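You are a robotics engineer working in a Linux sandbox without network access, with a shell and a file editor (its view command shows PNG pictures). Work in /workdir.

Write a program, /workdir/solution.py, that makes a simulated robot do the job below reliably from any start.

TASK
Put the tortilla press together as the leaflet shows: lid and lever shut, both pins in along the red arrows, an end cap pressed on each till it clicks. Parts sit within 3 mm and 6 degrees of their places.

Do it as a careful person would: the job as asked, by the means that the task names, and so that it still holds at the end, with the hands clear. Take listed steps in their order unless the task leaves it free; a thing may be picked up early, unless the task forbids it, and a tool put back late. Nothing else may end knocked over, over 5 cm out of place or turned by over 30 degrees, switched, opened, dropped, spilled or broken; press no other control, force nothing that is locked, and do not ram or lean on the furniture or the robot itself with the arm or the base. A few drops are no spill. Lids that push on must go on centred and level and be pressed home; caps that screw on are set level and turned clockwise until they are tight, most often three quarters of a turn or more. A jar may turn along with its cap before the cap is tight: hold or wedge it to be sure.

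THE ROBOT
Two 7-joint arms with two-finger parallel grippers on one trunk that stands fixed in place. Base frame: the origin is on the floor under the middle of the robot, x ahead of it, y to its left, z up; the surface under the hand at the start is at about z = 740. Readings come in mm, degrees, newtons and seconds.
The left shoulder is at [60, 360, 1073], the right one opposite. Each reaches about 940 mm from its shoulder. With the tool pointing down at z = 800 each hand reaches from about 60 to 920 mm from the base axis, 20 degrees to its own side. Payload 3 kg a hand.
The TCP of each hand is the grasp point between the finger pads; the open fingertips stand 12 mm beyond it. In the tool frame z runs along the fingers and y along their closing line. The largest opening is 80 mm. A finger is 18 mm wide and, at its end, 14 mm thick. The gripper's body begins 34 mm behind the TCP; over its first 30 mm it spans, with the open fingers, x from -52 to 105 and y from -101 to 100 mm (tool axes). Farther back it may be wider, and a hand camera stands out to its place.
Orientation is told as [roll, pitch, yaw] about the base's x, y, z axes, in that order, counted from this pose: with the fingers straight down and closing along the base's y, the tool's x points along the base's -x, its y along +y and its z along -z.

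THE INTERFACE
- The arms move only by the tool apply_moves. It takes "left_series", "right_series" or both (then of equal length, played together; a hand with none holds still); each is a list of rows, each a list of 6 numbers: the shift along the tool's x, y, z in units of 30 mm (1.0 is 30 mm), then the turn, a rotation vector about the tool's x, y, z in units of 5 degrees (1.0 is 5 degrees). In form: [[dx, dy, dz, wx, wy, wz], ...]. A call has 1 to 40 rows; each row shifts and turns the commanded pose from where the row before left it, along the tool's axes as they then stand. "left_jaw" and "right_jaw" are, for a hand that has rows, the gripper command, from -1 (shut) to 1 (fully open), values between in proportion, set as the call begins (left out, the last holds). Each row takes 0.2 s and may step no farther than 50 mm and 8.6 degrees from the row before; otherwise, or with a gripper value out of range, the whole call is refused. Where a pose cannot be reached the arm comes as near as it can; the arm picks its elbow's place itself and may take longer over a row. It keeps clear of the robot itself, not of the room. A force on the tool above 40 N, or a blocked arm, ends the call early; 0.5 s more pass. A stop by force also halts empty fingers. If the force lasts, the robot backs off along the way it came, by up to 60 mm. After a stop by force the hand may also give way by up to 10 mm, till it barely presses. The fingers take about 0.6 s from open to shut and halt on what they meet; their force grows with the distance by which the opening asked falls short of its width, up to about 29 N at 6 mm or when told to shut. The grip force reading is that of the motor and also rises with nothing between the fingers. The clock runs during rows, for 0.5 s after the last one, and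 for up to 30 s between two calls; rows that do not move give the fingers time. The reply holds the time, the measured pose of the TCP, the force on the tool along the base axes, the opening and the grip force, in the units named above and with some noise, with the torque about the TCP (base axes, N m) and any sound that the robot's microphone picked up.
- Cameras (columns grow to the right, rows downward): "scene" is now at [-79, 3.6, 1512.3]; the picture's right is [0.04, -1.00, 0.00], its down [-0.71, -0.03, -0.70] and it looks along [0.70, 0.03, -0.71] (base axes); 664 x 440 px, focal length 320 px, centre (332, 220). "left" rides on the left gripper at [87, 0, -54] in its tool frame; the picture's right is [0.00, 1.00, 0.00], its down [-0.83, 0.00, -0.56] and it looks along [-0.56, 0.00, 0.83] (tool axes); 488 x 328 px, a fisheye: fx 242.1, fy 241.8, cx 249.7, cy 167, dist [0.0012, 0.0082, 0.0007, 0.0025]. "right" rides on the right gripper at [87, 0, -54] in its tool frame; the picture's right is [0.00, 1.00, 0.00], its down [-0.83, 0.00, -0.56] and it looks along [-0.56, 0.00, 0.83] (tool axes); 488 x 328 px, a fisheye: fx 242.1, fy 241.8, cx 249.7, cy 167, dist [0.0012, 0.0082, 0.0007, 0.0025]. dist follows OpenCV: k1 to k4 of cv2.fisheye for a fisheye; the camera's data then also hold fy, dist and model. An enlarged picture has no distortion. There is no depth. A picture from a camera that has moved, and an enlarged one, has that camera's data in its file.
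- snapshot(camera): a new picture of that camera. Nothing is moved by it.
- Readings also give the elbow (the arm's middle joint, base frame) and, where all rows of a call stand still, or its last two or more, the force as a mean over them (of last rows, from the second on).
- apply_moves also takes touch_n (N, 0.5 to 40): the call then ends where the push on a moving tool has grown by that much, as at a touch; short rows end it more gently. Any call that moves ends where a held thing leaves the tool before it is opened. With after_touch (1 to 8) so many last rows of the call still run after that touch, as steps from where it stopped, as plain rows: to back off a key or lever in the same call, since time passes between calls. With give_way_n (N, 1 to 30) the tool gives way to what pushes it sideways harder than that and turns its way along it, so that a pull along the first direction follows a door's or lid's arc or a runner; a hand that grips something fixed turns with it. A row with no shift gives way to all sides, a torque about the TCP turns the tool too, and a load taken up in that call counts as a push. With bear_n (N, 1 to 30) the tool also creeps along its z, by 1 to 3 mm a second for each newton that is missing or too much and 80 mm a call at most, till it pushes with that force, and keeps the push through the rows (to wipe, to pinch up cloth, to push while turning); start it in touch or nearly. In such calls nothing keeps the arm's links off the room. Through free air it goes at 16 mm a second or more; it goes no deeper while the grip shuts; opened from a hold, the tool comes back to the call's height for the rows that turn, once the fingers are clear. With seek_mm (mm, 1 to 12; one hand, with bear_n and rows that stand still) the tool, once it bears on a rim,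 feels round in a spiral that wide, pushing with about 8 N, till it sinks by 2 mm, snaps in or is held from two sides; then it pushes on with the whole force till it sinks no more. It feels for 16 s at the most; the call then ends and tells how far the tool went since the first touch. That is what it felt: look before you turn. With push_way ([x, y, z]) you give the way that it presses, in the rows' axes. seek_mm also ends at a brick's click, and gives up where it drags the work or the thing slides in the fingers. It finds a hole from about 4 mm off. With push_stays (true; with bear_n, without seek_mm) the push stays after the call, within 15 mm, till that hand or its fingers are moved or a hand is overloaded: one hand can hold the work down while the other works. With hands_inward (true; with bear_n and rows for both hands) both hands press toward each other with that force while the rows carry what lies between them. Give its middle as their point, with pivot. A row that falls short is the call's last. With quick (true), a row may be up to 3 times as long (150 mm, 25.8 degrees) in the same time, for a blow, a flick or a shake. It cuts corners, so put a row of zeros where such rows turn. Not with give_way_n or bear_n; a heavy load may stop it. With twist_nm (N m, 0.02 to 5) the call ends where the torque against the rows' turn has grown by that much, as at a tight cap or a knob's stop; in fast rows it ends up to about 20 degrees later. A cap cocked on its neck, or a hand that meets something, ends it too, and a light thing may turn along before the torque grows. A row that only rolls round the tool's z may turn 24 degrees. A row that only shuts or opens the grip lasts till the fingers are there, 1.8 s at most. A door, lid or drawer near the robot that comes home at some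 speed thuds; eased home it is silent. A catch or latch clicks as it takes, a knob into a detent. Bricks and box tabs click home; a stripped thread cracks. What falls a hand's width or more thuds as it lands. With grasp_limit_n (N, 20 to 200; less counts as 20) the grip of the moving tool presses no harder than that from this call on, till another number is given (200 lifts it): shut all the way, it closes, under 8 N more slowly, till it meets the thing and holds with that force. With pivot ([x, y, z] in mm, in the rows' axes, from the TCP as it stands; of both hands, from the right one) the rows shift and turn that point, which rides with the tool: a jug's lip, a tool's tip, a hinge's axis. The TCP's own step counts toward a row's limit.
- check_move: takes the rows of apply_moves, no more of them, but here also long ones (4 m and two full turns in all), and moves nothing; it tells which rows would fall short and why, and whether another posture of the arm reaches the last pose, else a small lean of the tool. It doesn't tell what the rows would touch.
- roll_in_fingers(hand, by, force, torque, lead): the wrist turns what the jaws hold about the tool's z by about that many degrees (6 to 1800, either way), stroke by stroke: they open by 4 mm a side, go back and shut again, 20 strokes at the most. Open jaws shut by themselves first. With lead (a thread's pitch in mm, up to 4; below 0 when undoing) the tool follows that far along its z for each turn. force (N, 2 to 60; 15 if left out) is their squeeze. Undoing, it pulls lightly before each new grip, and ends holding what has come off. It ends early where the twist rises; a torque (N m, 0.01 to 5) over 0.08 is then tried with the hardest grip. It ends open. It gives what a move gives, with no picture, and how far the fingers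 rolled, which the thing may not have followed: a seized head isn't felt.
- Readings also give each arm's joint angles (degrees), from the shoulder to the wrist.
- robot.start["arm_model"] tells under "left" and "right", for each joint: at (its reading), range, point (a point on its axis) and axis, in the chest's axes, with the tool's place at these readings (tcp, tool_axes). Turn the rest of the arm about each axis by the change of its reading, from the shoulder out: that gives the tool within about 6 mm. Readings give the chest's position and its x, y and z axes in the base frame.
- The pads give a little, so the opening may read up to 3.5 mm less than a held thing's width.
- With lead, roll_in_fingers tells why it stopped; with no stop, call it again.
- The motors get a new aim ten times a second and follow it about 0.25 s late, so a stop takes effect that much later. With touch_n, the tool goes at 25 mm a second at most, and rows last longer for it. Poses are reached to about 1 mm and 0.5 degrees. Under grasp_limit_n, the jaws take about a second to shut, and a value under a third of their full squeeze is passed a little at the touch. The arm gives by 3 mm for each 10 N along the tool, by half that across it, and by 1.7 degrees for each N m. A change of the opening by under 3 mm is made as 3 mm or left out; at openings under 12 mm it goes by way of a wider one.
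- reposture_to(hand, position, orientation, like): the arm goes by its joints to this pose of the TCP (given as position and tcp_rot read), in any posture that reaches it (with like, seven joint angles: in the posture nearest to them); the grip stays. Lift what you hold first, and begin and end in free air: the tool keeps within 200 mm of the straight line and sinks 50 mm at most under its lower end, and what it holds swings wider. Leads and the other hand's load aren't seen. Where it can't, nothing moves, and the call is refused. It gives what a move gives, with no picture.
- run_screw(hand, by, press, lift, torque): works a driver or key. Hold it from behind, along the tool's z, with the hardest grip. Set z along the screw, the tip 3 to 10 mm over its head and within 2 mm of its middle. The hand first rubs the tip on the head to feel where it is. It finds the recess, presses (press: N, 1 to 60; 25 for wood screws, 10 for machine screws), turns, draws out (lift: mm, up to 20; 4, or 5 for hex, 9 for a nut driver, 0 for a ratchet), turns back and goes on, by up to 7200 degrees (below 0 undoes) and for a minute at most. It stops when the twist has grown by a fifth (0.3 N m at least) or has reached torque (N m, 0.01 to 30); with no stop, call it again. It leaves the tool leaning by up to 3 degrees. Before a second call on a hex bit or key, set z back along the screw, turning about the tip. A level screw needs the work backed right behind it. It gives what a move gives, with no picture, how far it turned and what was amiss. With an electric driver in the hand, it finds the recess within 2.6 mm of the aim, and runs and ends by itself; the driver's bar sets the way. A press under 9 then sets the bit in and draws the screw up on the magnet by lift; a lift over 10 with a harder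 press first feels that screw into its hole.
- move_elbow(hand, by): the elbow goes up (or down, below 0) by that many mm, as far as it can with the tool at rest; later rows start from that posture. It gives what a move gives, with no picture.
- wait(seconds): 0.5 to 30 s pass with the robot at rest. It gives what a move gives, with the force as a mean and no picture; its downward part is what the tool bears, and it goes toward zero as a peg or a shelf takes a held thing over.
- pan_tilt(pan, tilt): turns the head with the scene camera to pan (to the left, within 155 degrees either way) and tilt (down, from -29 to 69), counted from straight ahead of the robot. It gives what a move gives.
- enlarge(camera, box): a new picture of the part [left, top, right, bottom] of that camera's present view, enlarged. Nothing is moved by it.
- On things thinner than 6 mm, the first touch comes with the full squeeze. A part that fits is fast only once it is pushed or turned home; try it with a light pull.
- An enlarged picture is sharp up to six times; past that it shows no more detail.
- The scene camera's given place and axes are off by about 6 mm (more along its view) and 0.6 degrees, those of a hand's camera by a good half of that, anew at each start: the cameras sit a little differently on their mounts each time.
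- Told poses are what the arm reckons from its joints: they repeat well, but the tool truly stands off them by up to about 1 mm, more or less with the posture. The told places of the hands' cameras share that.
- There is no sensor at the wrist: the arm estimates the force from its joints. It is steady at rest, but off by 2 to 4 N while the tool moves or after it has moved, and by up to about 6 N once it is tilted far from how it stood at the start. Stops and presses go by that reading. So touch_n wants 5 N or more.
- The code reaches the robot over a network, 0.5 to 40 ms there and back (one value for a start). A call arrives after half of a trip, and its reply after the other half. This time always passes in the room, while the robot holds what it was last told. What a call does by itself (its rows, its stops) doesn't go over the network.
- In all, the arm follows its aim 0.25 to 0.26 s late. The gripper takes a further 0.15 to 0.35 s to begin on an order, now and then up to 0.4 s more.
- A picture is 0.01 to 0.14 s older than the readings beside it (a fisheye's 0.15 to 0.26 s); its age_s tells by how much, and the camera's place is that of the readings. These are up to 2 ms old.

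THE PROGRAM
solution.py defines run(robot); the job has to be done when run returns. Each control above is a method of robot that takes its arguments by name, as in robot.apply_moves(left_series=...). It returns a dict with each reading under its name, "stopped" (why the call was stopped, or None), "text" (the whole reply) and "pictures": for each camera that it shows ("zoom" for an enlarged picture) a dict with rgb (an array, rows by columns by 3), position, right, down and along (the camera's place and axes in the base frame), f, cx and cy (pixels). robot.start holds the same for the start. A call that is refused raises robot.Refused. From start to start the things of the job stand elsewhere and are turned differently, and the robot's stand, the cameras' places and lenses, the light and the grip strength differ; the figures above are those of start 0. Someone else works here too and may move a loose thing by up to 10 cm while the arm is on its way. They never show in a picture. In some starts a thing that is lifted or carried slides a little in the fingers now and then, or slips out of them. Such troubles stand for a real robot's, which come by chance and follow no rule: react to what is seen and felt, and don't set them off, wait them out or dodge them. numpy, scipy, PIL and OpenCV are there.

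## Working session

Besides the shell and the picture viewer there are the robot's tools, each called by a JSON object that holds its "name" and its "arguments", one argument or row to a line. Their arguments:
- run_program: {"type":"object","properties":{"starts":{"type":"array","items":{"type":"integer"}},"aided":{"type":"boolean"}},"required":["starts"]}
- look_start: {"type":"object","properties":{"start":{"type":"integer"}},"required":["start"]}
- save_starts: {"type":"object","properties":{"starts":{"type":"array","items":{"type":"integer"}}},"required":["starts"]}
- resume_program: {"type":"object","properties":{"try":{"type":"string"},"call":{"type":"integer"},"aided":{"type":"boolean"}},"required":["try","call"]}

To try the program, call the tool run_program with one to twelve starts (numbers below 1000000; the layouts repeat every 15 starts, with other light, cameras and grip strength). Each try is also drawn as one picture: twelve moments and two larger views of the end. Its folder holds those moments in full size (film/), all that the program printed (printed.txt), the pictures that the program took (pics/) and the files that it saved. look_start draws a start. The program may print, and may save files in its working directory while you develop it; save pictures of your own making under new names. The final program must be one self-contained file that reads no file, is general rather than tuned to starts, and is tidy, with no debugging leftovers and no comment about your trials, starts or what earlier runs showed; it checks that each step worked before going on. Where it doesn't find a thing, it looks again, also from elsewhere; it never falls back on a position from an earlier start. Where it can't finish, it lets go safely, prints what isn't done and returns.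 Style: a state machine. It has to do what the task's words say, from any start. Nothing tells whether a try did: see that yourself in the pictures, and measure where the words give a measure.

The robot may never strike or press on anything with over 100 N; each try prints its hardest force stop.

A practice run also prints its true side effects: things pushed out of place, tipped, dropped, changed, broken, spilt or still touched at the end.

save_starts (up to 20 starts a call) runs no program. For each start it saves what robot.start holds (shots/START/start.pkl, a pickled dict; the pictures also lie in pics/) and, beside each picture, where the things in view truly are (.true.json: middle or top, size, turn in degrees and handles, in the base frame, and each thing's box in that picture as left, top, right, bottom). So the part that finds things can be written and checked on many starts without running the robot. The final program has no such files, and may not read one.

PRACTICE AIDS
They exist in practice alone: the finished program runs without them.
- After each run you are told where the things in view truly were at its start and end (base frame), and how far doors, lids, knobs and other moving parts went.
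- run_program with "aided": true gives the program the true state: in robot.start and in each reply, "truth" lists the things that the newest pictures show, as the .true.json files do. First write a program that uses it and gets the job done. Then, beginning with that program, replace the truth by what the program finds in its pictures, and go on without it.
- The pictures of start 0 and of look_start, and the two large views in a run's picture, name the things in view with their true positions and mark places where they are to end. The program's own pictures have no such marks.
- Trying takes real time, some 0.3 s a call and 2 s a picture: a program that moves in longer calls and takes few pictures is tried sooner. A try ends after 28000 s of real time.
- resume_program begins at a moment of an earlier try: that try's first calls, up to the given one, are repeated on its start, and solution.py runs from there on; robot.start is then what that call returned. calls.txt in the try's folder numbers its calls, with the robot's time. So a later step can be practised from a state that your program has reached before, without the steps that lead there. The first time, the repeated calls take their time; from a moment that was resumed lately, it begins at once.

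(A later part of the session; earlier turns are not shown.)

```bash
cd /workdir && cat src/30_vision.py
```

```text
# ---------------------------------------------------------------- vision

class Camera:
    """How far a camera truly sits from where it is said to be."""

    def __init__(self, shift, tilt):
        self.pose = Pose()
        self.slack = np.repeat([shift, tilt], 3)


def told_pose(picture):
    u, _, vt = np.linalg.svd(np.column_stack([picture["right"], picture["down"], picture["along"]]))
    return Pose(picture["position"], u @ vt)


def stitched(tiles):
    """One picture out of several enlargements that were taken from the same place."""
    f = float(np.median([tile["f"] for tile in tiles]))
    spans = np.array([(np.array([[0, 0], tile["rgb"].shape[1::-1]]) - [tile["cx"], tile["cy"]]) * f / tile["f"]
                      for tile in tiles])
    centre = -spans[:, 0].min(0)
    size = tuple(int(n) for n in spans[:, 1].max(0) + centre)
    total = np.zeros((size[1], size[0], 4), np.float32)
    for tile, span in zip(tiles, spans):
        rows, columns = (np.minimum(np.arange(n), np.arange(n)[::-1]) + 0.01 for n in tile["rgb"].shape[:2])
        weight = np.outer(rows, columns)[..., None]
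        scale = f / tile["f"]
        shift = span[0] + centre + (scale - 1) / 2
        total += cv2.warpAffine(np.dstack([tile["rgb"] * weight, weight]).astype(np.float32),
                                np.array([[scale, 0, shift[0]], [0, scale, shift[1]]]), size)
    covered = total[..., 3] > 0
    rgb = total[..., :3] / np.maximum(total[..., 3:], 1e-9)
    rgb[~covered] = np.median(rgb[covered], axis=0)
    return dict(tiles[0], rgb=rgb.round().astype(np.uint8), f=f, cx=centre[0], cy=centre[1])


class View:
    """An undistorted picture; `hands` lists the (shape, pose) of grippers that may hide things in it."""

    def __init__(self, picture, camera, hands=()):
        self.rgb, self.camera, self.hands = picture["rgb"], camera, list(hands)
        self.told = told_pose(picture)
        self.f, self.centre = picture["f"], np.array([picture["cx"], picture["cy"]]) - 0.5
        self.size = np.array(self.rgb.shape[1::-1])
        self.image = cv2.GaussianBlur(np.log(self.rgb.astype(np.float32) + 25), (0, 0), 1.0)

    @property
    def pose(self):
        return self.told @ self.camera.pose

    def redness(self):
        excess = self.image[..., 0] - self.image[..., 1:].max(2)
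        return np.clip((excess - 0.42) / 0.2, 0, 1)

    def project(self, points):
        seen = self.pose.inv(points)
        return self.centre + self.f * seen[:, :2] / np.maximum(seen[:, 2:], 1.0)

    def shows(self, points, blockers=()):
        pixels = self.project(points)
        shown = ((pixels > 3) & (pixels < self.size - 4)).all(1)
        eye = self.pose.p
        for shape, pose in [*blockers, *self.hands]:
            rays, middle = unit(points - eye), pose(shape.middle) - eye
            near = np.flatnonzero(shown & (np.linalg.norm(np.cross(rays, middle), axis=1) < shape.radius))
            if len(near):
                shown[near] = ~shape.hides(pose.inv(points[near]), pose.inv(eye))
        return shown

    def sample(self, image, pixels):
        pixels = pixels.astype(np.float32)
        return cv2.remap(image, pixels[..., 0], pixels[..., 1], cv2.INTER_LINEAR, borderMode=cv2.BORDER_REPLICATE)

    def edges_near(self, pixels, normals, reach):
        """Offset and sharpness (0 to 1) of the three clearest edges within `reach` pixels along each normal."""
        offsets = np.arange(-reach - 2, reach + 3)
        lines = pixels[:, None] + offsets[:, None] * normals[:, None]
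        beside = 2 * normals[:, None, ::-1] * [1, -1]
        colours = sum(self.sample(self.image, lines + k * beside) for k in (-1, 0, 1)) / 3
        slope = np.linalg.norm(colours[:, 2:] - colours[:, :-2], axis=2) / 2
        before, here, after = slope[:, :-2], slope[:, 1:-1], slope[:, 2:]
        peaks = np.where((here > before) & (here >= after), here, 0)
        fraction = np.clip(0.5 * (before - after) / np.minimum(before - 2 * here + after, -1e-9), -0.5, 0.5)
        best = np.argsort(-peaks, axis=1)[:, :3]
        strength = np.take_along_axis(peaks, best, 1) ** 2
        return offsets[2:-2][best] + np.take_along_axis(fraction, best, 1), strength / (strength + 0.04 ** 2)

    def colour_fit(self, shape, pose, blockers):
        """How far (0 to 1) the picture is red where a shape is."""
        skin, red = shape.skin
        points = pose(skin[red])
        points = points[self.shows(points, blockers)]
        return min(1.0, self.sample(self.redness, self.project(points)[None]).mean() / 0.6) if len(points) else 1.0

    def shows_hole(self, centre, axis, radius):
        """Whether a round face is clearly darker in its middle than at its rim."""
        inner, rim = (self.sample(self.image, self.project(circle(centre, axis, share * radius))[None])[..., 0]
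                      for share in (0.33, 0.8))
        return np.median(rim) - np.percentile(inner, 20) > 0.22

    def unexplained(self, known):
        """A mask of the picture: 0 on the known (shape, pose) pairs, 1 elsewhere."""
        mask = np.ones(self.rgb.shape[:2], np.float32)
        for shape, pose in known:
            for solid in shape.solids:
                if self.pose.inv(pose(solid.corners))[:, 2].min() > 10:
                    cv2.fillConvexPoly(mask, cv2.convexHull(self.project(pose(solid.corners)).astype(np.int32)), 0)
        return cv2.erode(mask, np.ones((5, 5)))

    def plan_maps(self, corner, cells, cell, z, mask):
        """The plane at height z seen from above: eight maps of edges by their direction, then one of red."""
        fine = cell / 2
        to_camera = self.pose.inv
        lens = np.array([[self.f, 0, self.centre[0]], [0, self.f, self.centre[1]], [0, 0, 1]])
        warp = lens @ np.column_stack([fine * to_camera.R[:, :2], to_camera([*corner, z])])
        step = fine * self.f / max(to_camera([*(corner + cells * fine), z])[2], 30.0)
        image = cv2.GaussianBlur(self.image, (0, 0), 0.4 * step) if step > 1.5 else self.image
        plan, red, mask = (cv2.warpPerspective(source, warp, tuple(int(n) for n in 2 * cells), borderMode=border,
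                                               flags=cv2.INTER_LINEAR | cv2.WARP_INVERSE_MAP)
                           for source, border in ((image, cv2.BORDER_REPLICATE), (self.redness, cv2.BORDER_CONSTANT),
                                                  (mask, cv2.BORDER_CONSTANT)))
        gx, gy = (cv2.Sobel(plan, -1, *order, scale=1 / 8) for order in ((1, 0), (0, 1)))
        cosine, sine = (gx * gx - gy * gy).sum(2), (2 * gx * gy).sum(2)
        power = np.hypot(cosine, sine) + 1e-9
        sharpness = mask * power / (power + 0.05 ** 2)
        maps = []
        for angle in np.arange(8) * np.pi / 4:
            agreement = np.maximum((cosine * math.cos(angle) + sine * math.sin(angle)) / power, 0)
            maps.append(cv2.blur(cv2.dilate(sharpness * agreement ** 2, np.ones((3, 3))), (3, 3))[::2, ::2])
        maps = [maps[k] - 0.4 * maps[k - 4] for k in range(8)]
        return maps + [np.ascontiguousarray((red * mask)[::2, ::2])]


def search(view, shape, lies, middle, reach, cell, known=(), count=3):
    """The likeliest poses of a shape, best first.

    Each lie gives a height and an orientation; it is tried at all places within `reach` (x, y) of `middle`.
    """
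    half = np.ceil(np.broadcast_to(reach, 2) / cell).astype(int)
    border = math.ceil((shape.radius + norm(shape.middle) + 20) / cell)
    corner = middle[:2] - (half + border) * cell
    wide, high = 2 * half + 1
    eye = view.pose.p
    mask = view.unexplained([*known, *view.hands])
    maps = functools.lru_cache(maxsize=None)(lambda z: view.plan_maps(corner, 2 * (half + border) + 1, cell, z, mask))
    skin, red = shape.skin
    best, which = np.full((high, wide), -1, np.float32), np.zeros((high, wide), int)
    for index, lie in enumerate(lies):
        pose = Pose([*middle[:2], lie.p[2]], lie.R)
        points, ways, weights = shape.outline(pose.inv(eye))
        order = np.searchsorted(np.cumsum(weights), (np.arange(64) + 0.5) / 64 * weights.sum())
        points, ways = pose(points[order]), ways[order] @ pose.R.T
        sights = (points - eye) / (points - eye)[:, 2:]
        ways = ways - ways[:, 2:] * sights
        kinds = np.round(np.arctan2(ways[:, 0], -ways[:, 1]) * 8 / np.pi).astype(int) % 8
        if red.any():
            points = np.vstack([points, pose(skin[red][np.linspace(0, red.sum() - 1, 24).astype(int)])])
            kinds = np.r_[kinds, np.full(24, 8)]
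        levels = np.round(points[:, 2] / (8 * cell)) * 8 * cell
        points = eye + (points - eye) * ((levels - eye[2]) / (points[:, 2] - eye[2]))[:, None]
        places = np.clip(np.round((points[:, :2] - middle[:2]) / cell).astype(int) + border, 0, 2 * border)
        score = np.zeros((high, wide), np.float32)
        for level, kind, (i, j) in zip(levels, kinds, places):
            score += maps(level)[kind][j:j + high, i:i + wide]
        score /= len(kinds)
        which[score > best] = index
        best = np.maximum(best, score)
    found = []
    apart = max(1, round(0.25 * shape.radius / cell))
    for _ in range(count):
        j, i = np.unravel_index(np.argmax(best), best.shape)
        if best[j, i] <= 0:
            break
        lie = lies[which[j, i]]
        found.append((float(best[j, i]), Pose([*(middle[:2] + ([i, j] - half) * cell), lie.p[2]], lie.R)))
        best[max(0, j - apart):j + apart + 1, max(0, i - apart):i + apart + 1] = -1
    return found


class Guess:
    """A shape at a pose; `slack` tells how far it may be from the expected one, in mm and degrees along its axes."""

    def __init__(self, shape, pose, slack, views=None, expected=None):
        self.shape, self.pose, self.slack, self.views = shape, pose, np.array(slack, float), views
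        self.expected = expected or pose
        self.support = 0.0      # the share of its visible outline that lies on edges of the pictures
        self.shown = 0.0        # the length of that outline in mm
        self.score = 0.0        # how sure it is that the thing is there


class Match:
    """The outline of a guess in a view, and the edges of the picture near it; lengths are in mm."""

    def __init__(self, view, guess, blockers, reach):
        self.view, self.guess = view, guess
        camera = view.pose
        points, ways, weights = guess.shape.outline(guess.pose.inv(camera.p))
        points, ways = guess.pose(points), ways @ guess.pose.R.T
        self.normals = np.cross(unit(points - camera.p), ways)
        shown = view.shows(points, blockers) & (np.linalg.norm(self.normals, axis=1) > 0.3)
        self.points, self.normals, self.weights = points[shown], unit(self.normals[shown]), weights[shown]
        if shown.any():
            pixels = view.project(self.points)
            across = unit((view.project(self.points + 0.1 * ways[shown]) - pixels)[:, ::-1] * [1, -1])
            rate = ((view.project(self.points + 0.1 * self.normals) - pixels) * across).sum(1)[:, None] / 0.1
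            self.pixel = float(np.median(1 / np.abs(rate)))
            self.reach = max(reach, 2.5 * self.pixel)
            offsets, self.sharpness = view.edges_near(pixels, across, math.ceil(self.reach / self.pixel))
            self.offsets = offsets / rate

    def leverage(self, frame):
        """How the outline moves along its normals as the frame shifts and turns along its own axes."""
        turning = np.radians(np.cross(self.points - frame.p, self.normals))
        return np.hstack([self.normals @ frame.R, turning @ frame.R])

    def pull(self, moved, width):
        """Where each point is drawn to and how firmly, once the outline has moved that far."""
        shares = self.sharpness * np.exp(-0.5 * ((self.offsets - moved[:, None]) / width) ** 2)
        total = shares.sum(1)
        return (shares * self.offsets).sum(1) / (total + 1e-9), self.weights * total / (total + 0.15)

    def support(self):
        tolerance = 0.45 + 0.9 * self.pixel
        return self.weights @ (self.sharpness * np.exp(-0.5 * (self.offsets / tolerance) ** 2)).max(1)


def fit(views, guesses, blockers=(), cameras=(), reaches=(6, 4, 2.5, 1.5, 1)):
    """Moves the guesses, and the listed cameras, till the outlines lie on the edges in the views."""
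    bodies = [*guesses, *cameras]
    starts = [guess.expected for guess in guesses] + [camera.pose for camera in cameras]
    columns = {body: slice(6 * k, 6 * k + 6) for k, body in enumerate(bodies)}
    stiffness = 1 / np.concatenate([body.slack for body in bodies]) ** 2

    def matches(reach):
        every = (Match(view, guess, [*blockers, *((g.shape, g.pose) for g in guesses
                                                  if g is not guess and view in (g.views or views))], reach)
                 for guess in guesses for view in guess.views or views)
        return [match for match in every if len(match.points)]

    for reach in reaches:
        found = matches(reach)
        slopes = [np.zeros((len(match.points), len(stiffness))) for match in found]
        for match, slope in zip(found, slopes):
            slope[:, columns[match.guess]] = match.leverage(match.guess.pose)
            if match.view.camera in columns:
                slope[:, columns[match.view.camera]] = -match.leverage(match.view.pose)
        strain = np.concatenate([np.r_[(start.inv @ body.pose).p, turn_vector(start.R.T @ body.pose.R)]
                                 for start, body in zip(starts, bodies)])
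        step = np.zeros(len(stiffness))
        for share in (0.5, 0.4, 0.33, 0.33):
            matrix, force = np.diag(stiffness), -stiffness * strain
            for match, slope in zip(found, slopes):
                goal, weights = match.pull(slope @ step, share * match.reach)
                weights = weights / (0.4 ** 2 + match.pixel ** 2 + (0.2 * match.reach) ** 2)
                matrix = matrix + slope.T @ (weights[:, None] * slope)
                force = force + slope.T @ (weights * goal)
            step = np.linalg.solve(matrix, force)
        for body in bodies:
            body.pose = body.pose @ Pose(step[columns[body]][:3], turn(step[columns[body]][3:]))
    found = matches(reaches[-1])
    for guess in guesses:
        own = [match for match in found if match.guess is guess]
        weight = sum(match.weights.sum() for match in own)
        guess.shown = weight * guess.shape.spacing
        guess.support = sum(match.support() for match in own) / max(weight, 1e-9)
```

```bash
cd /workdir && cat src/40_world.py src/50_arm.py
```

```text
# ---------------------------------------------------------------- the things and where they are

TABLE_Z = 740.0


class Grip:
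    """The tool in a thing's axes: closing along x, its camera toward `way` * y, its fingers pitched toward +y."""

    def __init__(self, y, z, way, width, opening, pitch=0, frame=Pose()):
        self.pose = frame @ Pose([0, y, z], rx(pitch) @ frame_along(-EZ, way * EY))
        self.width, self.opening = width, opening


def rolled(pose, roll):
    return pose @ Pose(R=ry(roll))


def both_ways(*angles):
    return (0, *(side * angle for angle in angles for side in (1, -1)))


PITCHES = both_ways(10, 20, 30)
HANDLE = Pose(HANDLE_START, frame_along(np.cross(EX, HANDLE_WAY)))


def spine_grips(places):
    return [Grip(y, 27, way, 14, 40, pitch) for pitch in PITCHES for way in (1, -1) for y in places]


def bar_grips(places, rolls=(0,)):
    return [Grip(y, 7, way, 14, 28, pitch, rolled(Pose(), roll))
            for pitch in PITCHES for way in (-1, 1) for y in places for roll in rolls]


def handle_grips():
    return [Grip(y, z, way, 16, 26, pitch, rolled(HANDLE, roll + side)) for z in (4, 8) for roll in both_ways(15, 30, 34)
            for pitch in both_ways(15) for way in (1, -1) for y in (20, 40, 60) for side in (0, 90, 180, 270)]


def ear_grips(hole):
    return [Grip(hole[1], hole[2] + 5, way, 48, 80, pitch) for pitch in PITCHES for way in (1, -1)]


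def centring_grips(aside):
    """On the lever and the lid's spine at once."""
    return [Grip(0, 55, way, 14, 34, pitch, Pose(aside * EX)) for pitch in PITCHES for way in (1, -1)]


class Kind:
    """What is known beforehand about a sort of thing: how it is searched for, and how it is gripped."""

    def __init__(self, name, shape, cell, yaws, lies=(Pose(),), twins=(), slack=(6, 6, 0.2, 0.03, 0.03, 5), enough=0.45,
                 grips=(), spare_grips=(), rolls=(0,), rises=(0,)):
        self.name, self.shape, self.cell, self.yaws = name, shape, cell, yaws
        self.lies = lies                    # its poses at yaw 0 when it rests on a level face
        self.twins = [Pose(), *twins]       # turns that leave it looking much the same
        self.slack, self.enough = np.array(slack, float), enough
        self.grips = grips                  # by which it is fitted to the press, best first
        self.spare_grips = spare_grips      # by which it is only brought within reach
        self.rolls = rolls                  # turns about its y by which a grip may differ
        self.rises = rises                  # and mm by which it may be higher

    def poses(self, height, lies=None):
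        return [Pose(lie.p + height * EZ, rz(yaw) @ lie.R) for lie in lies or self.lies for yaw in self.yaws]


def yaws(step, low=0, high=360):
    return np.arange(low, high, step)


HALF_TURN = Pose(R=rz(180))
ON_PIN_REST, ON_CAP_REST = Pose(30 * EZ), Pose(29 * EZ)

TABLE_KIND = Kind("table", TABLE, 8, yaws(1, -1, 2), slack=(20, 20, 0.1, 0.01, 0.01, 0.5), enough=0.15)
LEAFLET_KIND = Kind("leaflet", LEAFLET, 6, yaws(3, -45, 46), slack=(10, 10, 0.2, 0.03, 0.03, 3), enough=0.2)
BASE_KIND = Kind("base", BASE, 4, yaws(5), twins=[HALF_TURN], enough=0.4)
LID_KIND = Kind("lid", LID, 4, yaws(6), slack=(6, 6, 1.5, 1, 1, 5),
                grips=spine_grips([12]), spare_grips=spine_grips([12, -45, 70]))
LEVER_KIND = Kind("lever", LEVER, 3, yaws(4), [Pose(14 * EZ)], [rolled(Pose(), roll) for roll in (90, 180, 270)],
                  slack=(6, 6, 6, 4, 4, 4), grips=bar_grips([85, 70, 100, 55, 115]),
                  spare_grips=bar_grips([85, 55, 115, 25], (0, 90, 180, 270)) + handle_grips(),
                  rolls=both_ways(5, 10), rises=(0, 2, 4))
PIN_KIND = Kind("pin", PIN, 1.5, yaws(6), [Pose(9 * EZ, rx(-5))], slack=(3, 3, 1.5, 2, 0.1, 6),
                grips=[Grip(0, 3, -1, 17, 36)],
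                spare_grips=[Grip(0, 3, way, 17, 36, pitch) for pitch in PITCHES for way in (-1, 1)],
                rolls=both_ways(5, 10, 15, 20, 25), rises=(0, 1.5))
CAP_KIND = Kind("cap", CAP, 1.5, yaws(15, 90, 270), [Pose(9 * EZ)], slack=(3, 3, 1.5, 2, 0.1, 15),
                grips=[Grip(-7.5, 10, 1, 17, 30, 35), Grip(-5, 10, -1, 17, 30, 25)],
                spare_grips=[Grip(0, 7, way, 17, 32, pitch) for pitch in PITCHES for way in (-1, 1)],
                rolls=both_ways(5, 10, 15), rises=(0, 1))
PIN_REST_KIND = Kind("pin rest", PIN_REST, 3, yaws(5, 0, 180), twins=[HALF_TURN], enough=0.35)
CAP_REST_KIND = Kind("cap rest", CAP_REST, 3, yaws(5, 0, 180), enough=0.35)
LEVER_REST_KIND = Kind("lever rest", LEVER_REST, 3, yaws(4, 0, 180), twins=[HALF_TURN], enough=0.35)


class Step:
    """A part, its seat on the base, and the way out of that seat to where the part is free."""

    def __init__(self, name, kind, seat, out, sides, hole):
        self.name, self.kind, self.seat, self.out, self.sides, self.hole = name, kind, seat, out, sides, hole
        self.small = kind in (PIN_KIND, CAP_KIND)
        self.rolls = kind.rolls if self.small else (0,)

    def offsets(self, seen):
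        """How far a part at that pose in the base's axes is out and aside (mm) and turned (degrees), at the hinge."""
        point = self.seat.p if self.small else self.hole
        off = seen(self.seat.inv(point)) - point
        out = off @ unit(self.out)
        angle = angle_between(seen.R[:, 1], self.seat.R[:, 1]) if self.small else self.seat.gap(seen)[1]
        return out, norm(off - out * unit(self.out)), angle


def hinge_steps(name, kind, seat, sides, hole):
    return [Step(name, kind, seat, 28 * EZ, sides, hole),
            Step("pin of the " + name, PIN_KIND, Pose(hole + 30 * EX, rz(90)), 68 * EX, ["right"], hole),
            Step("cap of the " + name, CAP_KIND, Pose(hole - 32.5 * EX, rz(-90)), -19 * EX, ["left"], hole)]


STEPS = (hinge_steps("lid", LID_KIND, Pose(PLATE_TOP * EZ), ["left", "right"], LOW_BORE)
         + hinge_steps("lever", LEVER_KIND, Pose(TALL_BORE), ["right", "left"], TALL_BORE))
BACKING = Grip(-19.3, 6, -1, 0, 0, 25)      # shut fingertips against the head of a pin
PRESSING = Grip(-22.3, 5, 1, 0, 0, 35)      # and against the end of a cap


@functools.lru_cache(maxsize=None)
def press_shape(done):
    """The base with the parts of that many steps on it."""
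    return press_shape(done - 1).joined(STEPS[done - 1].kind.shape, STEPS[done - 1].seat) if done else BASE


class Thing:
    def __init__(self, kind):
        self.kind, self.name, self.shape = kind, kind.name, kind.shape
        self.pose = None        # None while it is not found, or in a hand

    @property
    def body(self):
        return self.shape, self.pose

    @property
    def middle(self):
        return self.pose(self.shape.middle)


def clearance(shape, pose, bodies, limit=30.0):
    """The least distance, up to `limit`, between a shape at a pose and some (shape, pose) pairs."""
    least = limit
    middle, inverse = pose(shape.middle), pose.inv
    for other, where in bodies:
        if norm(where(other.middle) - middle) < shape.radius + other.radius + least:
            points = (inverse @ where)(other.skin[0])
            near = ((points > shape.low - least) & (points < shape.high + least)).all(1)
            if near.any():
                least = min(least, shape.distances(points[near]).min())
    return least


class World:
    def __init__(self):
        self.table, self.leaflet, self.base = Thing(TABLE_KIND), Thing(LEAFLET_KIND), Thing(BASE_KIND)
        self.pin_rest, self.cap_rest = Thing(PIN_REST_KIND), Thing(CAP_REST_KIND)
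        self.rests = [Thing(LEVER_REST_KIND), self.pin_rest, self.cap_rest]
        self.loose = [Thing(step.kind) for step in STEPS]       # the parts that are not on the press yet
        self.seats = []                                         # and the poses of the others, in the base's axes

    @property
    def done(self):
        return len(self.seats)

    @property
    def things(self):
        return sorted([self.base, self.leaflet, *self.loose, *self.rests],
                      key=lambda thing: (thing.kind in (PIN_KIND, CAP_KIND), thing in self.rests))

    def parts(self, kind, base=None):
        """The loose parts of a kind that have been found, the nearest to the base first."""
        found = [thing for thing in self.loose if thing.kind is kind and thing.pose]
        return sorted(found, key=lambda thing: norm(thing.middle - (base or self.base.pose).p))

    def used_up(self, index, base):
        """The loose parts that are taken for the steps up to that one."""
        kinds = [step.kind for step in STEPS[self.done:index + 1]]
        return [thing for kind in set(kinds) for thing in self.parts(kind, base)[:kinds.count(kind)]]

    def bodies(self, *left_out):
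        return [thing.body for thing in self.things if thing.pose and thing not in left_out]

    def set_seats(self, seats):
        self.seats, self.base.shape = seats, BASE
        for step, seat in zip(STEPS, seats):
            self.base.shape = self.base.shape.joined(step.kind.shape, seat)

    def count_in(self, thing):
        """Makes a part that is seated a piece of the press."""
        self.loose.remove(thing)
        self.set_seats([*self.seats, self.base.pose.inv @ thing.pose])

    def count_out(self):
        """Takes the last step back, so that it is checked again."""
        self.loose.append(Thing(STEPS[self.done - 1].kind))
        self.loose[-1].pose = self.base.pose @ self.seats[-1]
        self.set_seats(self.seats[:-1])

    def on_table(self, points, margin=0.0):
        points = self.table.pose.inv(np.atleast_2d(points))
        return bool((points[:, 0] > margin).all() and (np.abs(points[:, 1]) < 600 - margin).all())

    def haunts(self, thing):
        """Where a thing may be, as (poses, middle, reach): groups of areas, the likeliest group first."""
        kind = thing.kind
        if thing is self.table:
            return self.nearby(thing, 30) if thing.pose else [[(kind.poses(TABLE_Z), np.array([570, 100]), (170, 300))]]
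        corner = self.table.pose.p[:2]
        if thing is self.leaflet:
            return [[(kind.poses(TABLE_Z), corner + [480, 0], (250, 500))]]
        groups = [[(kind.poses(TABLE_Z), corner + [290, y], (290, 200)) for y in (-400, 0, 400)]]
        for rest, sort, lie in ((self.pin_rest, PIN_KIND, ON_PIN_REST), (self.cap_rest, CAP_KIND, ON_CAP_REST)):
            if kind is sort and rest.pose:
                groups.insert(0, [(kind.poses(TABLE_Z, [lie]), rest.middle, 55)])
        if self.base.pose and thing in self.loose:
            groups.append([(kind.poses(TABLE_Z + height), self.base.middle, 130) for height in (PLATE_TOP, 48)])
        return groups

    def nearby(self, thing, reach):
        """The haunt of a thing that has been seen, but only roughly."""
        turns = thing.kind.yaws[1:7] - thing.kind.yaws[0]
        return [[([Pose(thing.pose.p, rz(yaw) @ thing.pose.R) for yaw in both_ways(*turns)], thing.pose.p, reach)]]

    def rate(self, thing, pose, views, others, reaches=(6, 4, 2.5, 1.5, 1), slack=None, expected=None):
        """Fits a thing from that pose on; the guess gets a score, 0 where the thing cannot be there."""
        guess = Guess(thing.shape, pose, thing.kind.slack if slack is None else slack, expected=expected)
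        fit(views, [guess], others, reaches=reaches)
        whole = thing.shape.outline(guess.pose.inv(views[0].pose.p))[2].sum() * thing.shape.spacing
        guess.score = guess.support * min(1.0, guess.shown / (0.3 * whole))
        if thing is not self.base:
            guess.score *= views[0].colour_fit(thing.shape, guess.pose, others)
        return guess

    def find(self, thing, view, groups, left_out=()):
        """Searches one picture for a thing; tells whether it was found."""
        others = self.bodies(thing, *left_out)
        for areas in groups:
            under = [self.base] if areas[0][0][0].p[2] > TABLE_Z + 25 else []
            known = self.bodies(thing, *left_out, *self.rests, *under)
            found = sorted((hit for area in areas for hit in search(view, thing.shape, *area, thing.kind.cell, known)),
                           key=lambda hit: -hit[0])
            rated = [(score, self.rate(thing, pose @ twin, [view], others, (1.5 * thing.kind.cell + 2, 4, 2.5, 1.5)))
                     for score, pose in found[:4] if score > 0.7 * found[0][0] for twin in thing.kind.twins]
            for _, guess in sorted(rated, key=lambda pair: -pair[0] - pair[1].score):
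                if guess.score > thing.kind.enough and (thing is self.table or self.may_be(thing, guess.pose, others)):
                    thing.pose = guess.pose
                    return True
        return False

    def may_be(self, thing, pose, others):
        return self.on_table(pose(thing.shape.middle)) and clearance(thing.shape, pose, others) > -9


# ---------------------------------------------------------------- the arms

class Trouble(Exception):
    """A step did not go as it should."""


MOUNT = Pose([86.6, 0, -53.7], frame_along([-0.5616, 0, 0.8274], EY))       # a hand's camera in tool axes
FISHEYE_F, FISHEYE_CENTRE, FISHEYE_SIZE = 242.0, np.array([249.7, 167.0]), np.array([488, 328])
STILL = [[0.0] * 6]
PALM_ROOM = 3.0         # mm that the body of a hand stays farther from things than its fingers


def rows_through(poses):
    return [np.r_[a.inv(b.p) / 30, turn_vector(a.R.T @ b.R) / 5].tolist() for a, b in zip(poses, poses[1:])]


def room(tool, opening, bodies, limit=30.0):
    """How far a hand at that pose is from the bodies and the table, up to `limit`."""
    least = limit
    for shape, extra in ((PALM, PALM_ROOM), (fingers_shape(round(opening)), 0.0)):
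        least = min(least, tool(shape.corners)[:, 2].min() - TABLE_Z - extra)
        least = clearance(shape, tool, bodies, least + extra) - extra
    return least


class Load:
    """A thing in a hand."""

    def __init__(self, thing, place, grip):
        self.thing, self.grip = thing, grip
        self.place = self.first_place = place       # its pose in tool axes, now and when it was gripped
        self.tries = 0


class Arm:
    def __init__(self, rig, side):
        self.rig, self.side = rig, side
        self.sign = 1 if side == "left" else -1
        self.shoulder = np.array([60.0, 360.0 * self.sign, 1073.0])
        self.park = Pose([480, 510 * self.sign, 1050], DOWN)
        self.camera = Camera(3.0, 0.4)
        self.offset = np.zeros(3)       # from the told TCP to where the told camera puts it
        self.load = None
        self.told, self.opening, self.force = Pose(), 80.0, np.zeros(3)

    def read(self, reply):
        if self.side + "_position" in reply:
            angles = Rotation.from_euler("xyz", reply[self.side + "_tcp_rot"], degrees=True)
            self.told = Pose(reply[self.side + "_position"], angles.as_matrix() @ DOWN)
            self.opening = reply[self.side + "_opening"]
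            self.force = np.array(reply.get(self.side + "_mean force", reply[self.side + "_contact_force"]))

    @property
    def pose(self):
        return self.told.shifted(self.offset)

    @property
    def hand(self):
        return [(PALM, self.pose), (fingers_shape(round(self.opening)), self.pose)]

    @property
    def other(self):
        return self.rig.arms["right" if self.side == "left" else "left"]

    def lean_and_twist(self, tool):
        """The tool's lean as a rotation vector, its yaw as the wrist gets there, and the middle of the wrist's range."""
        axis = tool.R[:, 2]
        lean = unit([axis[1], -axis[0], 0]) * angle_between(-EZ, axis)
        middle = heading(tool.p - 207 * axis - self.shoulder) - 45 * self.sign
        return lean, middle + wrap(Pose(R=turn(-lean) @ tool.R).yaw - middle), middle

    def spans(self, tool, margin):
        """Whether the arm is long enough; the tool may hold many positions."""
        x, y, z = ((self.shoulder - tool.p) @ tool.R).T
        return np.hypot(np.hypot(x, y) - 88, z + 207) < 719.4 - margin

    def reaches(self, tool, margin=10.0):
        if tool.R[2, 2] > -0.5 or not self.spans(tool, margin):
            return False
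        _, twist, middle = self.lean_and_twist(tool)
        return abs(twist - middle) < 155 - margin

    def line(self, start, goal, step):
        """Poses from start to goal, about `step` mm apart, that turn the wrist the way it can go."""
        (lean, twist, _), (lean_to, twist_to, _) = self.lean_and_twist(start), self.lean_and_twist(goal)
        count = math.ceil(max(norm(goal.p - start.p), 5 * math.hypot(norm(lean_to - lean), twist_to - twist), 0.01) / step)
        return [Pose(start.p + part * (goal.p - start.p),
                     turn(lean + part * (lean_to - lean)) @ rz(twist + part * (twist_to - twist)) @ DOWN)
                for part in np.arange(1, count + 1) / count]

    def play(self, rows, **options):
        """Runs rows; tells whether a touch that was asked for ended them."""
        for first in range(0, len(rows), 38):
            reply = self.rig.call("apply_moves", **{self.side + "_series": rows[first:first + 38] + STILL * 2}, **options)
            if self.load and self.opening < 3:
                name, self.load = self.load.thing.name, None
                raise Trouble(f"the {name} slipped out of the {self.side} hand")
            if reply["stopped"] and "touch_n" not in options:
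                raise Trouble(f"the {self.side} arm was stopped: {reply['stopped']}")
            if reply["stopped"]:
                return True
        return False

    def follow(self, poses, **options):
        touched = self.play(rows_through([self.pose, *poses]), **options)
        distance, angle = self.pose.gap(poses[-1])
        if not touched and (distance > 15 or angle > 6):
            raise Trouble(f"the {self.side} arm fell short by {distance:.0f} mm and {angle:.0f} degrees")
        return touched

    def move(self, goal, step=15, **options):
        return self.follow(self.line(self.pose, goal, step), **options)

    def feel(self, goal, force=8):
        """Goes slowly, and tells whether it touched something on the way."""
        return self.move(goal, 4, touch_n=force)

    def settle(self, goal):
        for _ in range(4):
            distance, angle = self.pose.gap(goal)
            if distance < 0.25 and angle < 0.2:
                break
            self.move(goal, 6)

    def shift_rows(self, by, step):
        """Rows that shift the commanded pose, which under a load is not the measured one."""
        count = max(1, math.ceil(norm(by) / step))
        return [np.r_[by @ self.pose.R / (30 * count), 0, 0, 0].tolist()] * count

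    def shift(self, by, step=10, **options):
        return self.play(self.shift_rows(by, step), **options)

    def jaws(self, opening):
        if opening == 0 or abs(opening - self.opening) > 2:
            self.play(STILL * 4, **{self.side + "_jaw": min(opening / 40 - 1, 1.0)})

    def free(self, tool, bodies, limit):
        """The clearance of the hand and its load at that pose, up to `limit`."""
        least = room(tool, self.opening, bodies, limit)
        if self.load:
            shape, pose = self.load.thing.shape, tool @ self.load.place
            least = clearance(shape, pose, bodies, min(least, pose(shape.corners)[:, 2].min() - TABLE_Z))
        return least

    def routes(self, goal):
        """Ways to a goal that keep clear of what is known, the lowest first."""
        bodies = self.rig.world.bodies() + self.other.hand
        start, margin = self.pose, 18.0 if self.load else 35.0
        rise, sink = (self.free(pose, bodies, margin) for pose in (start, goal))
        for inward, height in itertools.product((0, 60, 150), (0, 70, 100, 130, 170, 220, 280)):
            first, last = (Pose([*pose.p[:2], max(pose.p[2], TABLE_Z + height)], pose.R) for pose in (start, goal))
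            near_first, near_last = (pose.shifted(-inward * EX) for pose in (first, last))
            corners = [start, first, near_first, near_last, last, goal]
            limits = [min(rise, margin) - 3, min(rise, margin) - 3, margin, min(sink, margin) - 3, min(sink, margin) - 3]
            legs = [(self.line(a, b, 20 if self.load else 35), limit)
                    for a, b, limit in zip(corners, corners[1:], limits) if max(a.gap(b)) > 0.01]
            if all(self.reaches(pose, -8) and self.free(pose, bodies, limit + 1) >= limit
                   for leg, limit in legs for pose in leg):
                yield [leg for leg, _ in legs]

    def travel(self, goal):
        if max(self.pose.gap(goal)) < 3:
            return
        legs = next(self.routes(goal), None)
        if legs is None:
            raise Trouble(f"there is no free way for the {self.side} arm")
        self.follow([pose for leg in legs for pose in [*leg, leg[-1]]])

    def look(self, middle, radius):
        """An enlarged view of a ball in the room."""
        self.rig.call("wait", seconds=0.5)
        seen = (self.pose @ MOUNT).inv(middle)
        pixel = FISHEYE_CENTRE + FISHEYE_F * unit(seen[:2]) * math.atan2(norm(seen[:2]), seen[2])
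        half = min(FISHEYE_F * math.atan2(radius, norm(seen)), FISHEYE_SIZE[1] / 2)
        pixel = np.clip(pixel, half, FISHEYE_SIZE - half)
        reply = self.rig.call("enlarge", camera=self.side, box=np.r_[pixel - half, pixel + half].tolist())
        picture = reply["pictures"]["zoom"]
        self.offset = (told_pose(picture) @ MOUNT.inv).p - self.told.p
        return View(picture, self.camera, self.hand + self.other.hand)

    def viewpoints(self, point, distance, yaws, leans):
        """Tool poses in reach and clear of things, from which the camera looks at a point in these directions."""
        bodies = self.rig.world.bodies() + self.other.hand
        for farther, lean, yaw in itertools.product((0, 60, 130), leans, yaws):
            camera = Pose(R=rz(yaw) @ ry(lean) @ DOWN) @ MOUNT
            tool = Pose(point - (distance + farther) * camera.R[:, 2], camera.R) @ MOUNT.inv
            if self.reaches(tool, 15) and self.free(tool, bodies, 36) > 35:
                yield tool


class Rig:
    """The robot, with its readings kept up to date."""

    def __init__(self, robot, world):
        self.robot, self.world = robot, world
        self.arms = {side: Arm(self, side) for side in ("left", "right")}
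        self.scene = Camera(6.0, 0.6)
        self.head = robot.start["head pan, tilt"]
        self.sounds = []
        for arm in self.arms.values():
            arm.read(robot.start)

    def call(self, control, **arguments):
        try:
            reply = getattr(self.robot, control)(**arguments)
        except self.robot.Refused as refusal:
            raise Trouble(f"{control} was refused: {refusal}") from refusal
        for arm in self.arms.values():
            arm.read(reply)
        if reply.get("heard"):
            self.sounds.append(str(reply["heard"]))
        return reply

    def overview(self):
        """A sharp picture of the whole table, put together from enlargements of the scene camera."""
        self.call("wait", seconds=0.5)
        whole = View(self.call("snapshot", camera="scene")["pictures"]["scene"], self.scene)
        tiles = []
        for x, y in itertools.product((630, 930), (-380, 50, 480)):
            middle = np.array([[x, y, TABLE_Z]])
            half = whole.size * (whole.f * 300 / whole.pose.inv(middle)[0, 2] / whole.size[0])
            pixel = np.clip(whole.project(middle)[0], half, whole.size - half)
            reply = self.call("enlarge", camera="scene", box=np.r_[pixel - half, pixel + half].tolist())
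            tiles.append(reply["pictures"]["zoom"])
        return View(stitched(tiles), self.scene, [body for arm in self.arms.values() for body in arm.hand])
```

```bash
cd /workdir && cat src/60_plan.py
```

```text
# ---------------------------------------------------------------- planning

HOVER = 90.0        # mm that a hand stands back from a grip to look at it


def backed(tool, by):
    return tool @ Pose(-by * EZ)


class Seating:
    """How an arm works at the press: its grip, the seat as rolled for it, and how far short of that it stops."""

    def __init__(self, arm, grip, seat, short, cost):
        self.arm, self.grip, self.seat, self.short, self.cost = arm, grip, seat, short, cost


class Picking:
    """How an arm takes a thing."""

    def __init__(self, arm, thing, grip, roll, rise):
        self.arm, self.thing, self.grip, self.roll, self.rise = arm, thing, grip, roll, rise

    @property
    def tool(self):
        return (rolled(self.thing.pose, self.roll) @ self.grip.pose).shifted(self.rise * EZ)


@functools.lru_cache(maxsize=None)
def approaches(index, grip):
    """The ways to a step's seat that keep a hand off the press, as (roll, short, tool poses in the base's axes)."""
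    step, base, ways = STEPS[index], Pose(TABLE_Z * EZ), []
    for roll in step.rolls:
        for short in (8, 18, 28) if step.kind is PIN_KIND and grip.width else (0,):
            out = step.out if grip.width else 20 * unit(step.out)
            tools = [rolled(step.seat, roll).shifted(by) @ grip.pose for by in (short * unit(out), out)]
            if room(base @ tools[0], min(grip.opening, 32), [(press_shape(index), base)], 2) > 1:
                ways.append((roll, short, [*tools, tools[0].toward(tools[1], 0.5)]))
                break
    return ways


class Planner:
    """Chooses arms, grips and places that are in reach and clear of things."""

    def __init__(self, world, arms):
        self.world, self.arms = world, arms

    def seatings(self, index, base, others, grips=None, margin=2.0):
        """The ways to work at a step's seat, roughly the best first; they cost more where they lean or are tight."""
        step = STEPS[index]
        for rank, grip in enumerate(grips or step.kind.grips):
            for (roll, short, tools), side in itertools.product(approaches(index, grip), step.sides):
                arm, tools, gap = self.arms[side], [base @ tool for tool in tools], 20.0
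                if all(arm.reaches(tool, 6 + 2 * margin) for tool in tools):
                    for tool in tools:
                        gap = room(tool, grip.opening, others, gap) if gap > margin else gap
                    if gap > margin:
                        cost = abs(roll) + 100 / gap - 5 + 10 * rank / len(step.kind.grips)
                        yield Seating(arm, grip, rolled(step.seat, roll), short, cost)

    def seating(self, *arguments):
        return min(itertools.islice(self.seatings(*arguments), 3), key=lambda seating: seating.cost, default=None)

    def pickings(self, thing, grips, arms=None, others=None, margin=8.0):
        others = self.world.bodies(thing) if others is None else others
        kind = thing.kind
        for roll, rise, grip, arm in itertools.product(kind.rolls, kind.rises, grips, arms or self.arms.values()):
            picking = Picking(arm, thing, grip, roll, rise)
            tool = picking.tool
            if (arm.reaches(tool, margin) and arm.reaches(backed(tool, HOVER), 0)
                    and all(room(backed(tool, by), grip.opening, others, 2) > 1 for by in (0, 25))
                    and clearance(PALM, tool, [thing.body], 5) > PALM_ROOM):
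                yield picking

    def fetching(self, thing, others=None):
        """The best way to take a part so that the same hand can fit it, as (picking, seating), or None."""
        around = self.world.bodies(thing, self.world.base)
        seatings = {}
        for seating in sorted(self.seatings(self.world.done, self.world.base.pose, around), key=lambda way: way.cost):
            seatings.setdefault((seating.arm, seating.grip), seating)
        for picking in self.pickings(thing, thing.kind.grips, others=others):
            if (picking.arm, picking.grip) in seatings:
                return picking, seatings[picking.arm, picking.grip]
        return None

    def tasks(self, first):
        """What the hands have to do at the press from a step on to the end of its hinge, as (step's index, grips)."""
        last = first // 3 * 3 + 2
        return [(last - 1, [BACKING])] + [(index, STEPS[index].kind.grips) for index in range(last, first - 1, -1)]

    def hinge_cost(self, base, first, margin):
        """How awkward those tasks are with the base at that pose; infinite if one can't be done."""
        world, cost = self.world, 0.0
        if not world.on_table(base(FEET), 10):
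            cost = 20.0 if first < 3 else math.inf
        for index, grips in self.tasks(first):
            others = world.bodies(world.base, *world.used_up(index, base))
            seating = self.seating(index, base, others, grips, margin)
            if seating is None:
                return math.inf
            cost += seating.cost
        return cost

    def blocks(self, base):
        """Whether the press at that pose would be in the way of taking the next parts."""
        for index in range(self.world.done, self.world.done // 3 * 3 + 3):
            kind, press = STEPS[index].kind, [(press_shape(index), base)]
            ways = [way for thing in self.world.parts(kind)
                    for way in itertools.islice(self.pickings(thing, kind.grips, others=[]), 4)]
            if ways and all(clearance(PALM, way.tool, press) < 12 for way in ways):
                return True
        return False

    def work_places(self, spacing):
        """Poses of the base at which the present hinge can be finished, the best first."""
        world, base, poses, rated = self.world, self.world.base, [], []
        grid = np.array([[x, y, base.pose.p[2]] for x in range(540, 840, spacing) for y in range(-120, 300, spacing)])
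        for yaw in range(-150, -49, 10):
            spanned = [np.any([self.arms[side].spans(Pose(grid, rz(yaw)) @ tools[0], 16) for grip in grips[:10]
                               for _, _, tools in approaches(index, grip) for side in STEPS[index].sides], axis=0)
                       for index, grips in self.tasks(world.done)]
            poses += [Pose(place, rz(yaw)) for place in grid[np.all(spanned, axis=0)]]
        others = world.bodies(base)
        for effort, pose in sorted(((norm(pose.p - base.pose.p) / 15 + abs(pose.yaw + 100) / 10, pose) for pose in poses),
                                   key=lambda pair: pair[0]):
            if sum(cost < effort + 2 for cost, _ in rated) >= 8:
                break
            gap = clearance(base.shape, pose, others, 20) if world.on_table(pose(FEET[:4]), 25) else 0
            if gap > 7:
                cost = self.hinge_cost(pose, world.done, 4) + 100 / gap - 5
                if cost < math.inf:
                    later = min(self.hinge_cost(pose, 3, 4) / 2, 10) if world.done < 3 else 0
                    rated.append((effort + cost + later, pose))
        return (pose for _, pose in sorted(rated, key=lambda pair: pair[0]) if not self.blocks(pose))

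    def tracks(self, goal, margin):
        """Ways for the base to slide to a goal without touching anything, the shortest first."""
        world, base = self.world, self.world.base
        start, others = base.pose, world.bodies(base)
        margin = min(margin, *(clearance(base.shape, pose, others) - 1 for pose in (start, goal)))
        feet = FEET if all(world.on_table(pose(FEET), 10) for pose in (start, goal)) else FEET[:4]
        short_turn = wrap(goal.yaw - start.yaw)
        detours = sorted(itertools.product(range(-75, 76, 25), repeat=2), key=norm)
        for detour, turning, shares in itertools.product(detours, (short_turn, short_turn - math.copysign(360, short_turn)),
                                                         ((0.5, 0.5), (0, 1), (0, 0), (1, 1))):
            if abs(turning) > 230:
                continue
            via = (start.p + goal.p) / 2 + [*detour, 0]
            corners = np.array([[*start.p, 0], *([*via, share * turning] for share in shares), [*goal.p, turning]])
            track = [Pose(place[:3], rz(place[3]) @ start.R) for a, b in zip(corners, corners[1:]) if norm(b - a) > 1
                     for place in np.linspace(a, b, math.ceil(norm((b - a) * [1, 1, 1, 3]) / 9) + 1)[1:]]
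            if all(world.on_table(pose(feet), 8) and clearance(base.shape, pose, others) > margin
                   for pose in track[::2]):
                yield track

    def sliding(self):
        """How to bring the base to a work place, as (picking, track), or None."""
        world, base = self.world, self.world.base
        grips = ear_grips(TALL_BORE) * (world.done < 5) + ear_grips(LOW_BORE) * (world.done < 2)
        grips += [Grip(TALL_BORE[1] + 45, 66, way, 14, 34, pitch) for pitch in PITCHES for way in (1, -1) if world.done > 4]
        pickings, others = list(self.pickings(base, grips)), world.bodies(base)
        places = ((goal, margin) for spacing, margin in ((18, 12), (8, 5))
                  for goal in itertools.islice(self.work_places(spacing), 12))
        for goal, margin in places:
            for track, picking in itertools.product(itertools.islice(self.tracks(goal, margin), 8), pickings):
                tools = [pose @ picking.grip.pose for pose in track]
                twists = [picking.arm.lean_and_twist(tool)[1] for tool in [picking.tool, *tools]]
                if (np.abs(np.diff(twists)).max() < 90 and all(picking.arm.reaches(tool) for tool in tools)
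                        and all(room(tool, 80, others, 9) > 8 for tool in tools[::-2])):
                    return picking, track
        return None

    def handover(self, thing):
        """How one hand takes the lever and the other takes it over, as (picking, lever's pose, seating), or None."""
        seatings = list(self.seatings(self.world.done, self.world.base.pose, self.world.bodies(thing, self.world.base)))
        for picking in self.pickings(thing, bar_grips([70, 55, 115, 130], (90, 180, 270))):
            for seating in seatings:
                given, taken = picking.grip.pose, seating.grip.pose
                apart = taken.p[1] - given.p[1]
                if (seating.arm is picking.arm or abs(apart) < 55
                        or given.R[1, 0] * apart > 0 or taken.R[1, 0] * apart < 0):
                    continue
                inward = given.R[:, 2] - taken.R[:, 2]
                axes = frame_along(given.R[:, 2] + taken.R[:, 2], inward)
                held = Pose([560, 0, TABLE_Z + 190], frame_along(-EZ, -picking.arm.sign * EY) @ axes.T)
                pose = held @ Pose(-(given.p + taken.p) / 2)
                if picking.arm.reaches(pose @ given) and seating.arm.reaches(pose @ taken):
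                    return picking, pose, seating
        return None

    def places(self, thing, near):
        """Free places on the table for a part, as things lying there, the nearest to a pose first."""
        world, kind = self.world, thing.kind
        others, middle = world.bodies(thing), thing.shape.middle
        poses = [Pose([x, y, TABLE_Z + lie.p[2]], rz(yaw) @ lie.R) @ Pose(-middle * [1, 1, 0])
                 for x in range(580, 860, 40) for y in range(-440, 520, 40) for yaw in yaws(30) for lie in kind.lies]
        poses.sort(key=lambda pose: norm(pose(middle) - near(middle)) + angle_between(pose.R[:, 1], near.R[:, 1]) / 2)
        for pose in poses:
            if world.on_table(pose(thing.shape.corners), 45) and clearance(thing.shape, pose, others) > 20:
                laid = Thing(kind)
                laid.pose = pose
                yield laid

    def laying(self, arm, thing, grip, near):
        """A pose at which a hand can lay a part down and from which it can be fetched, or None."""
        others = self.world.bodies(thing)
        for laid in self.places(thing, near):
            down = next(self.pickings(laid, [grip], [arm], others, 20), None)
            if down and any(self.pickings(laid, laid.kind.grips[:10], others=others, margin=20)):
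                return rolled(laid.pose, down.roll)
        return None

    def free_place(self, arm):
        pose = self.laying(arm, arm.load.thing, arm.load.grip, arm.pose @ arm.load.place)
        if pose is None:
            raise Trouble(f"there is no free place for the {arm.load.thing.name}")
        return pose

    def ferrying(self, thing):
        """How to lay a part where it can be fetched from, as (picking, its new pose), or None."""
        for picking in itertools.islice(self.pickings(thing, thing.kind.spare_grips, margin=1), 3):
            pose = self.laying(picking.arm, thing, picking.grip, thing.pose)
            if pose:
                return picking, pose
        return None
```

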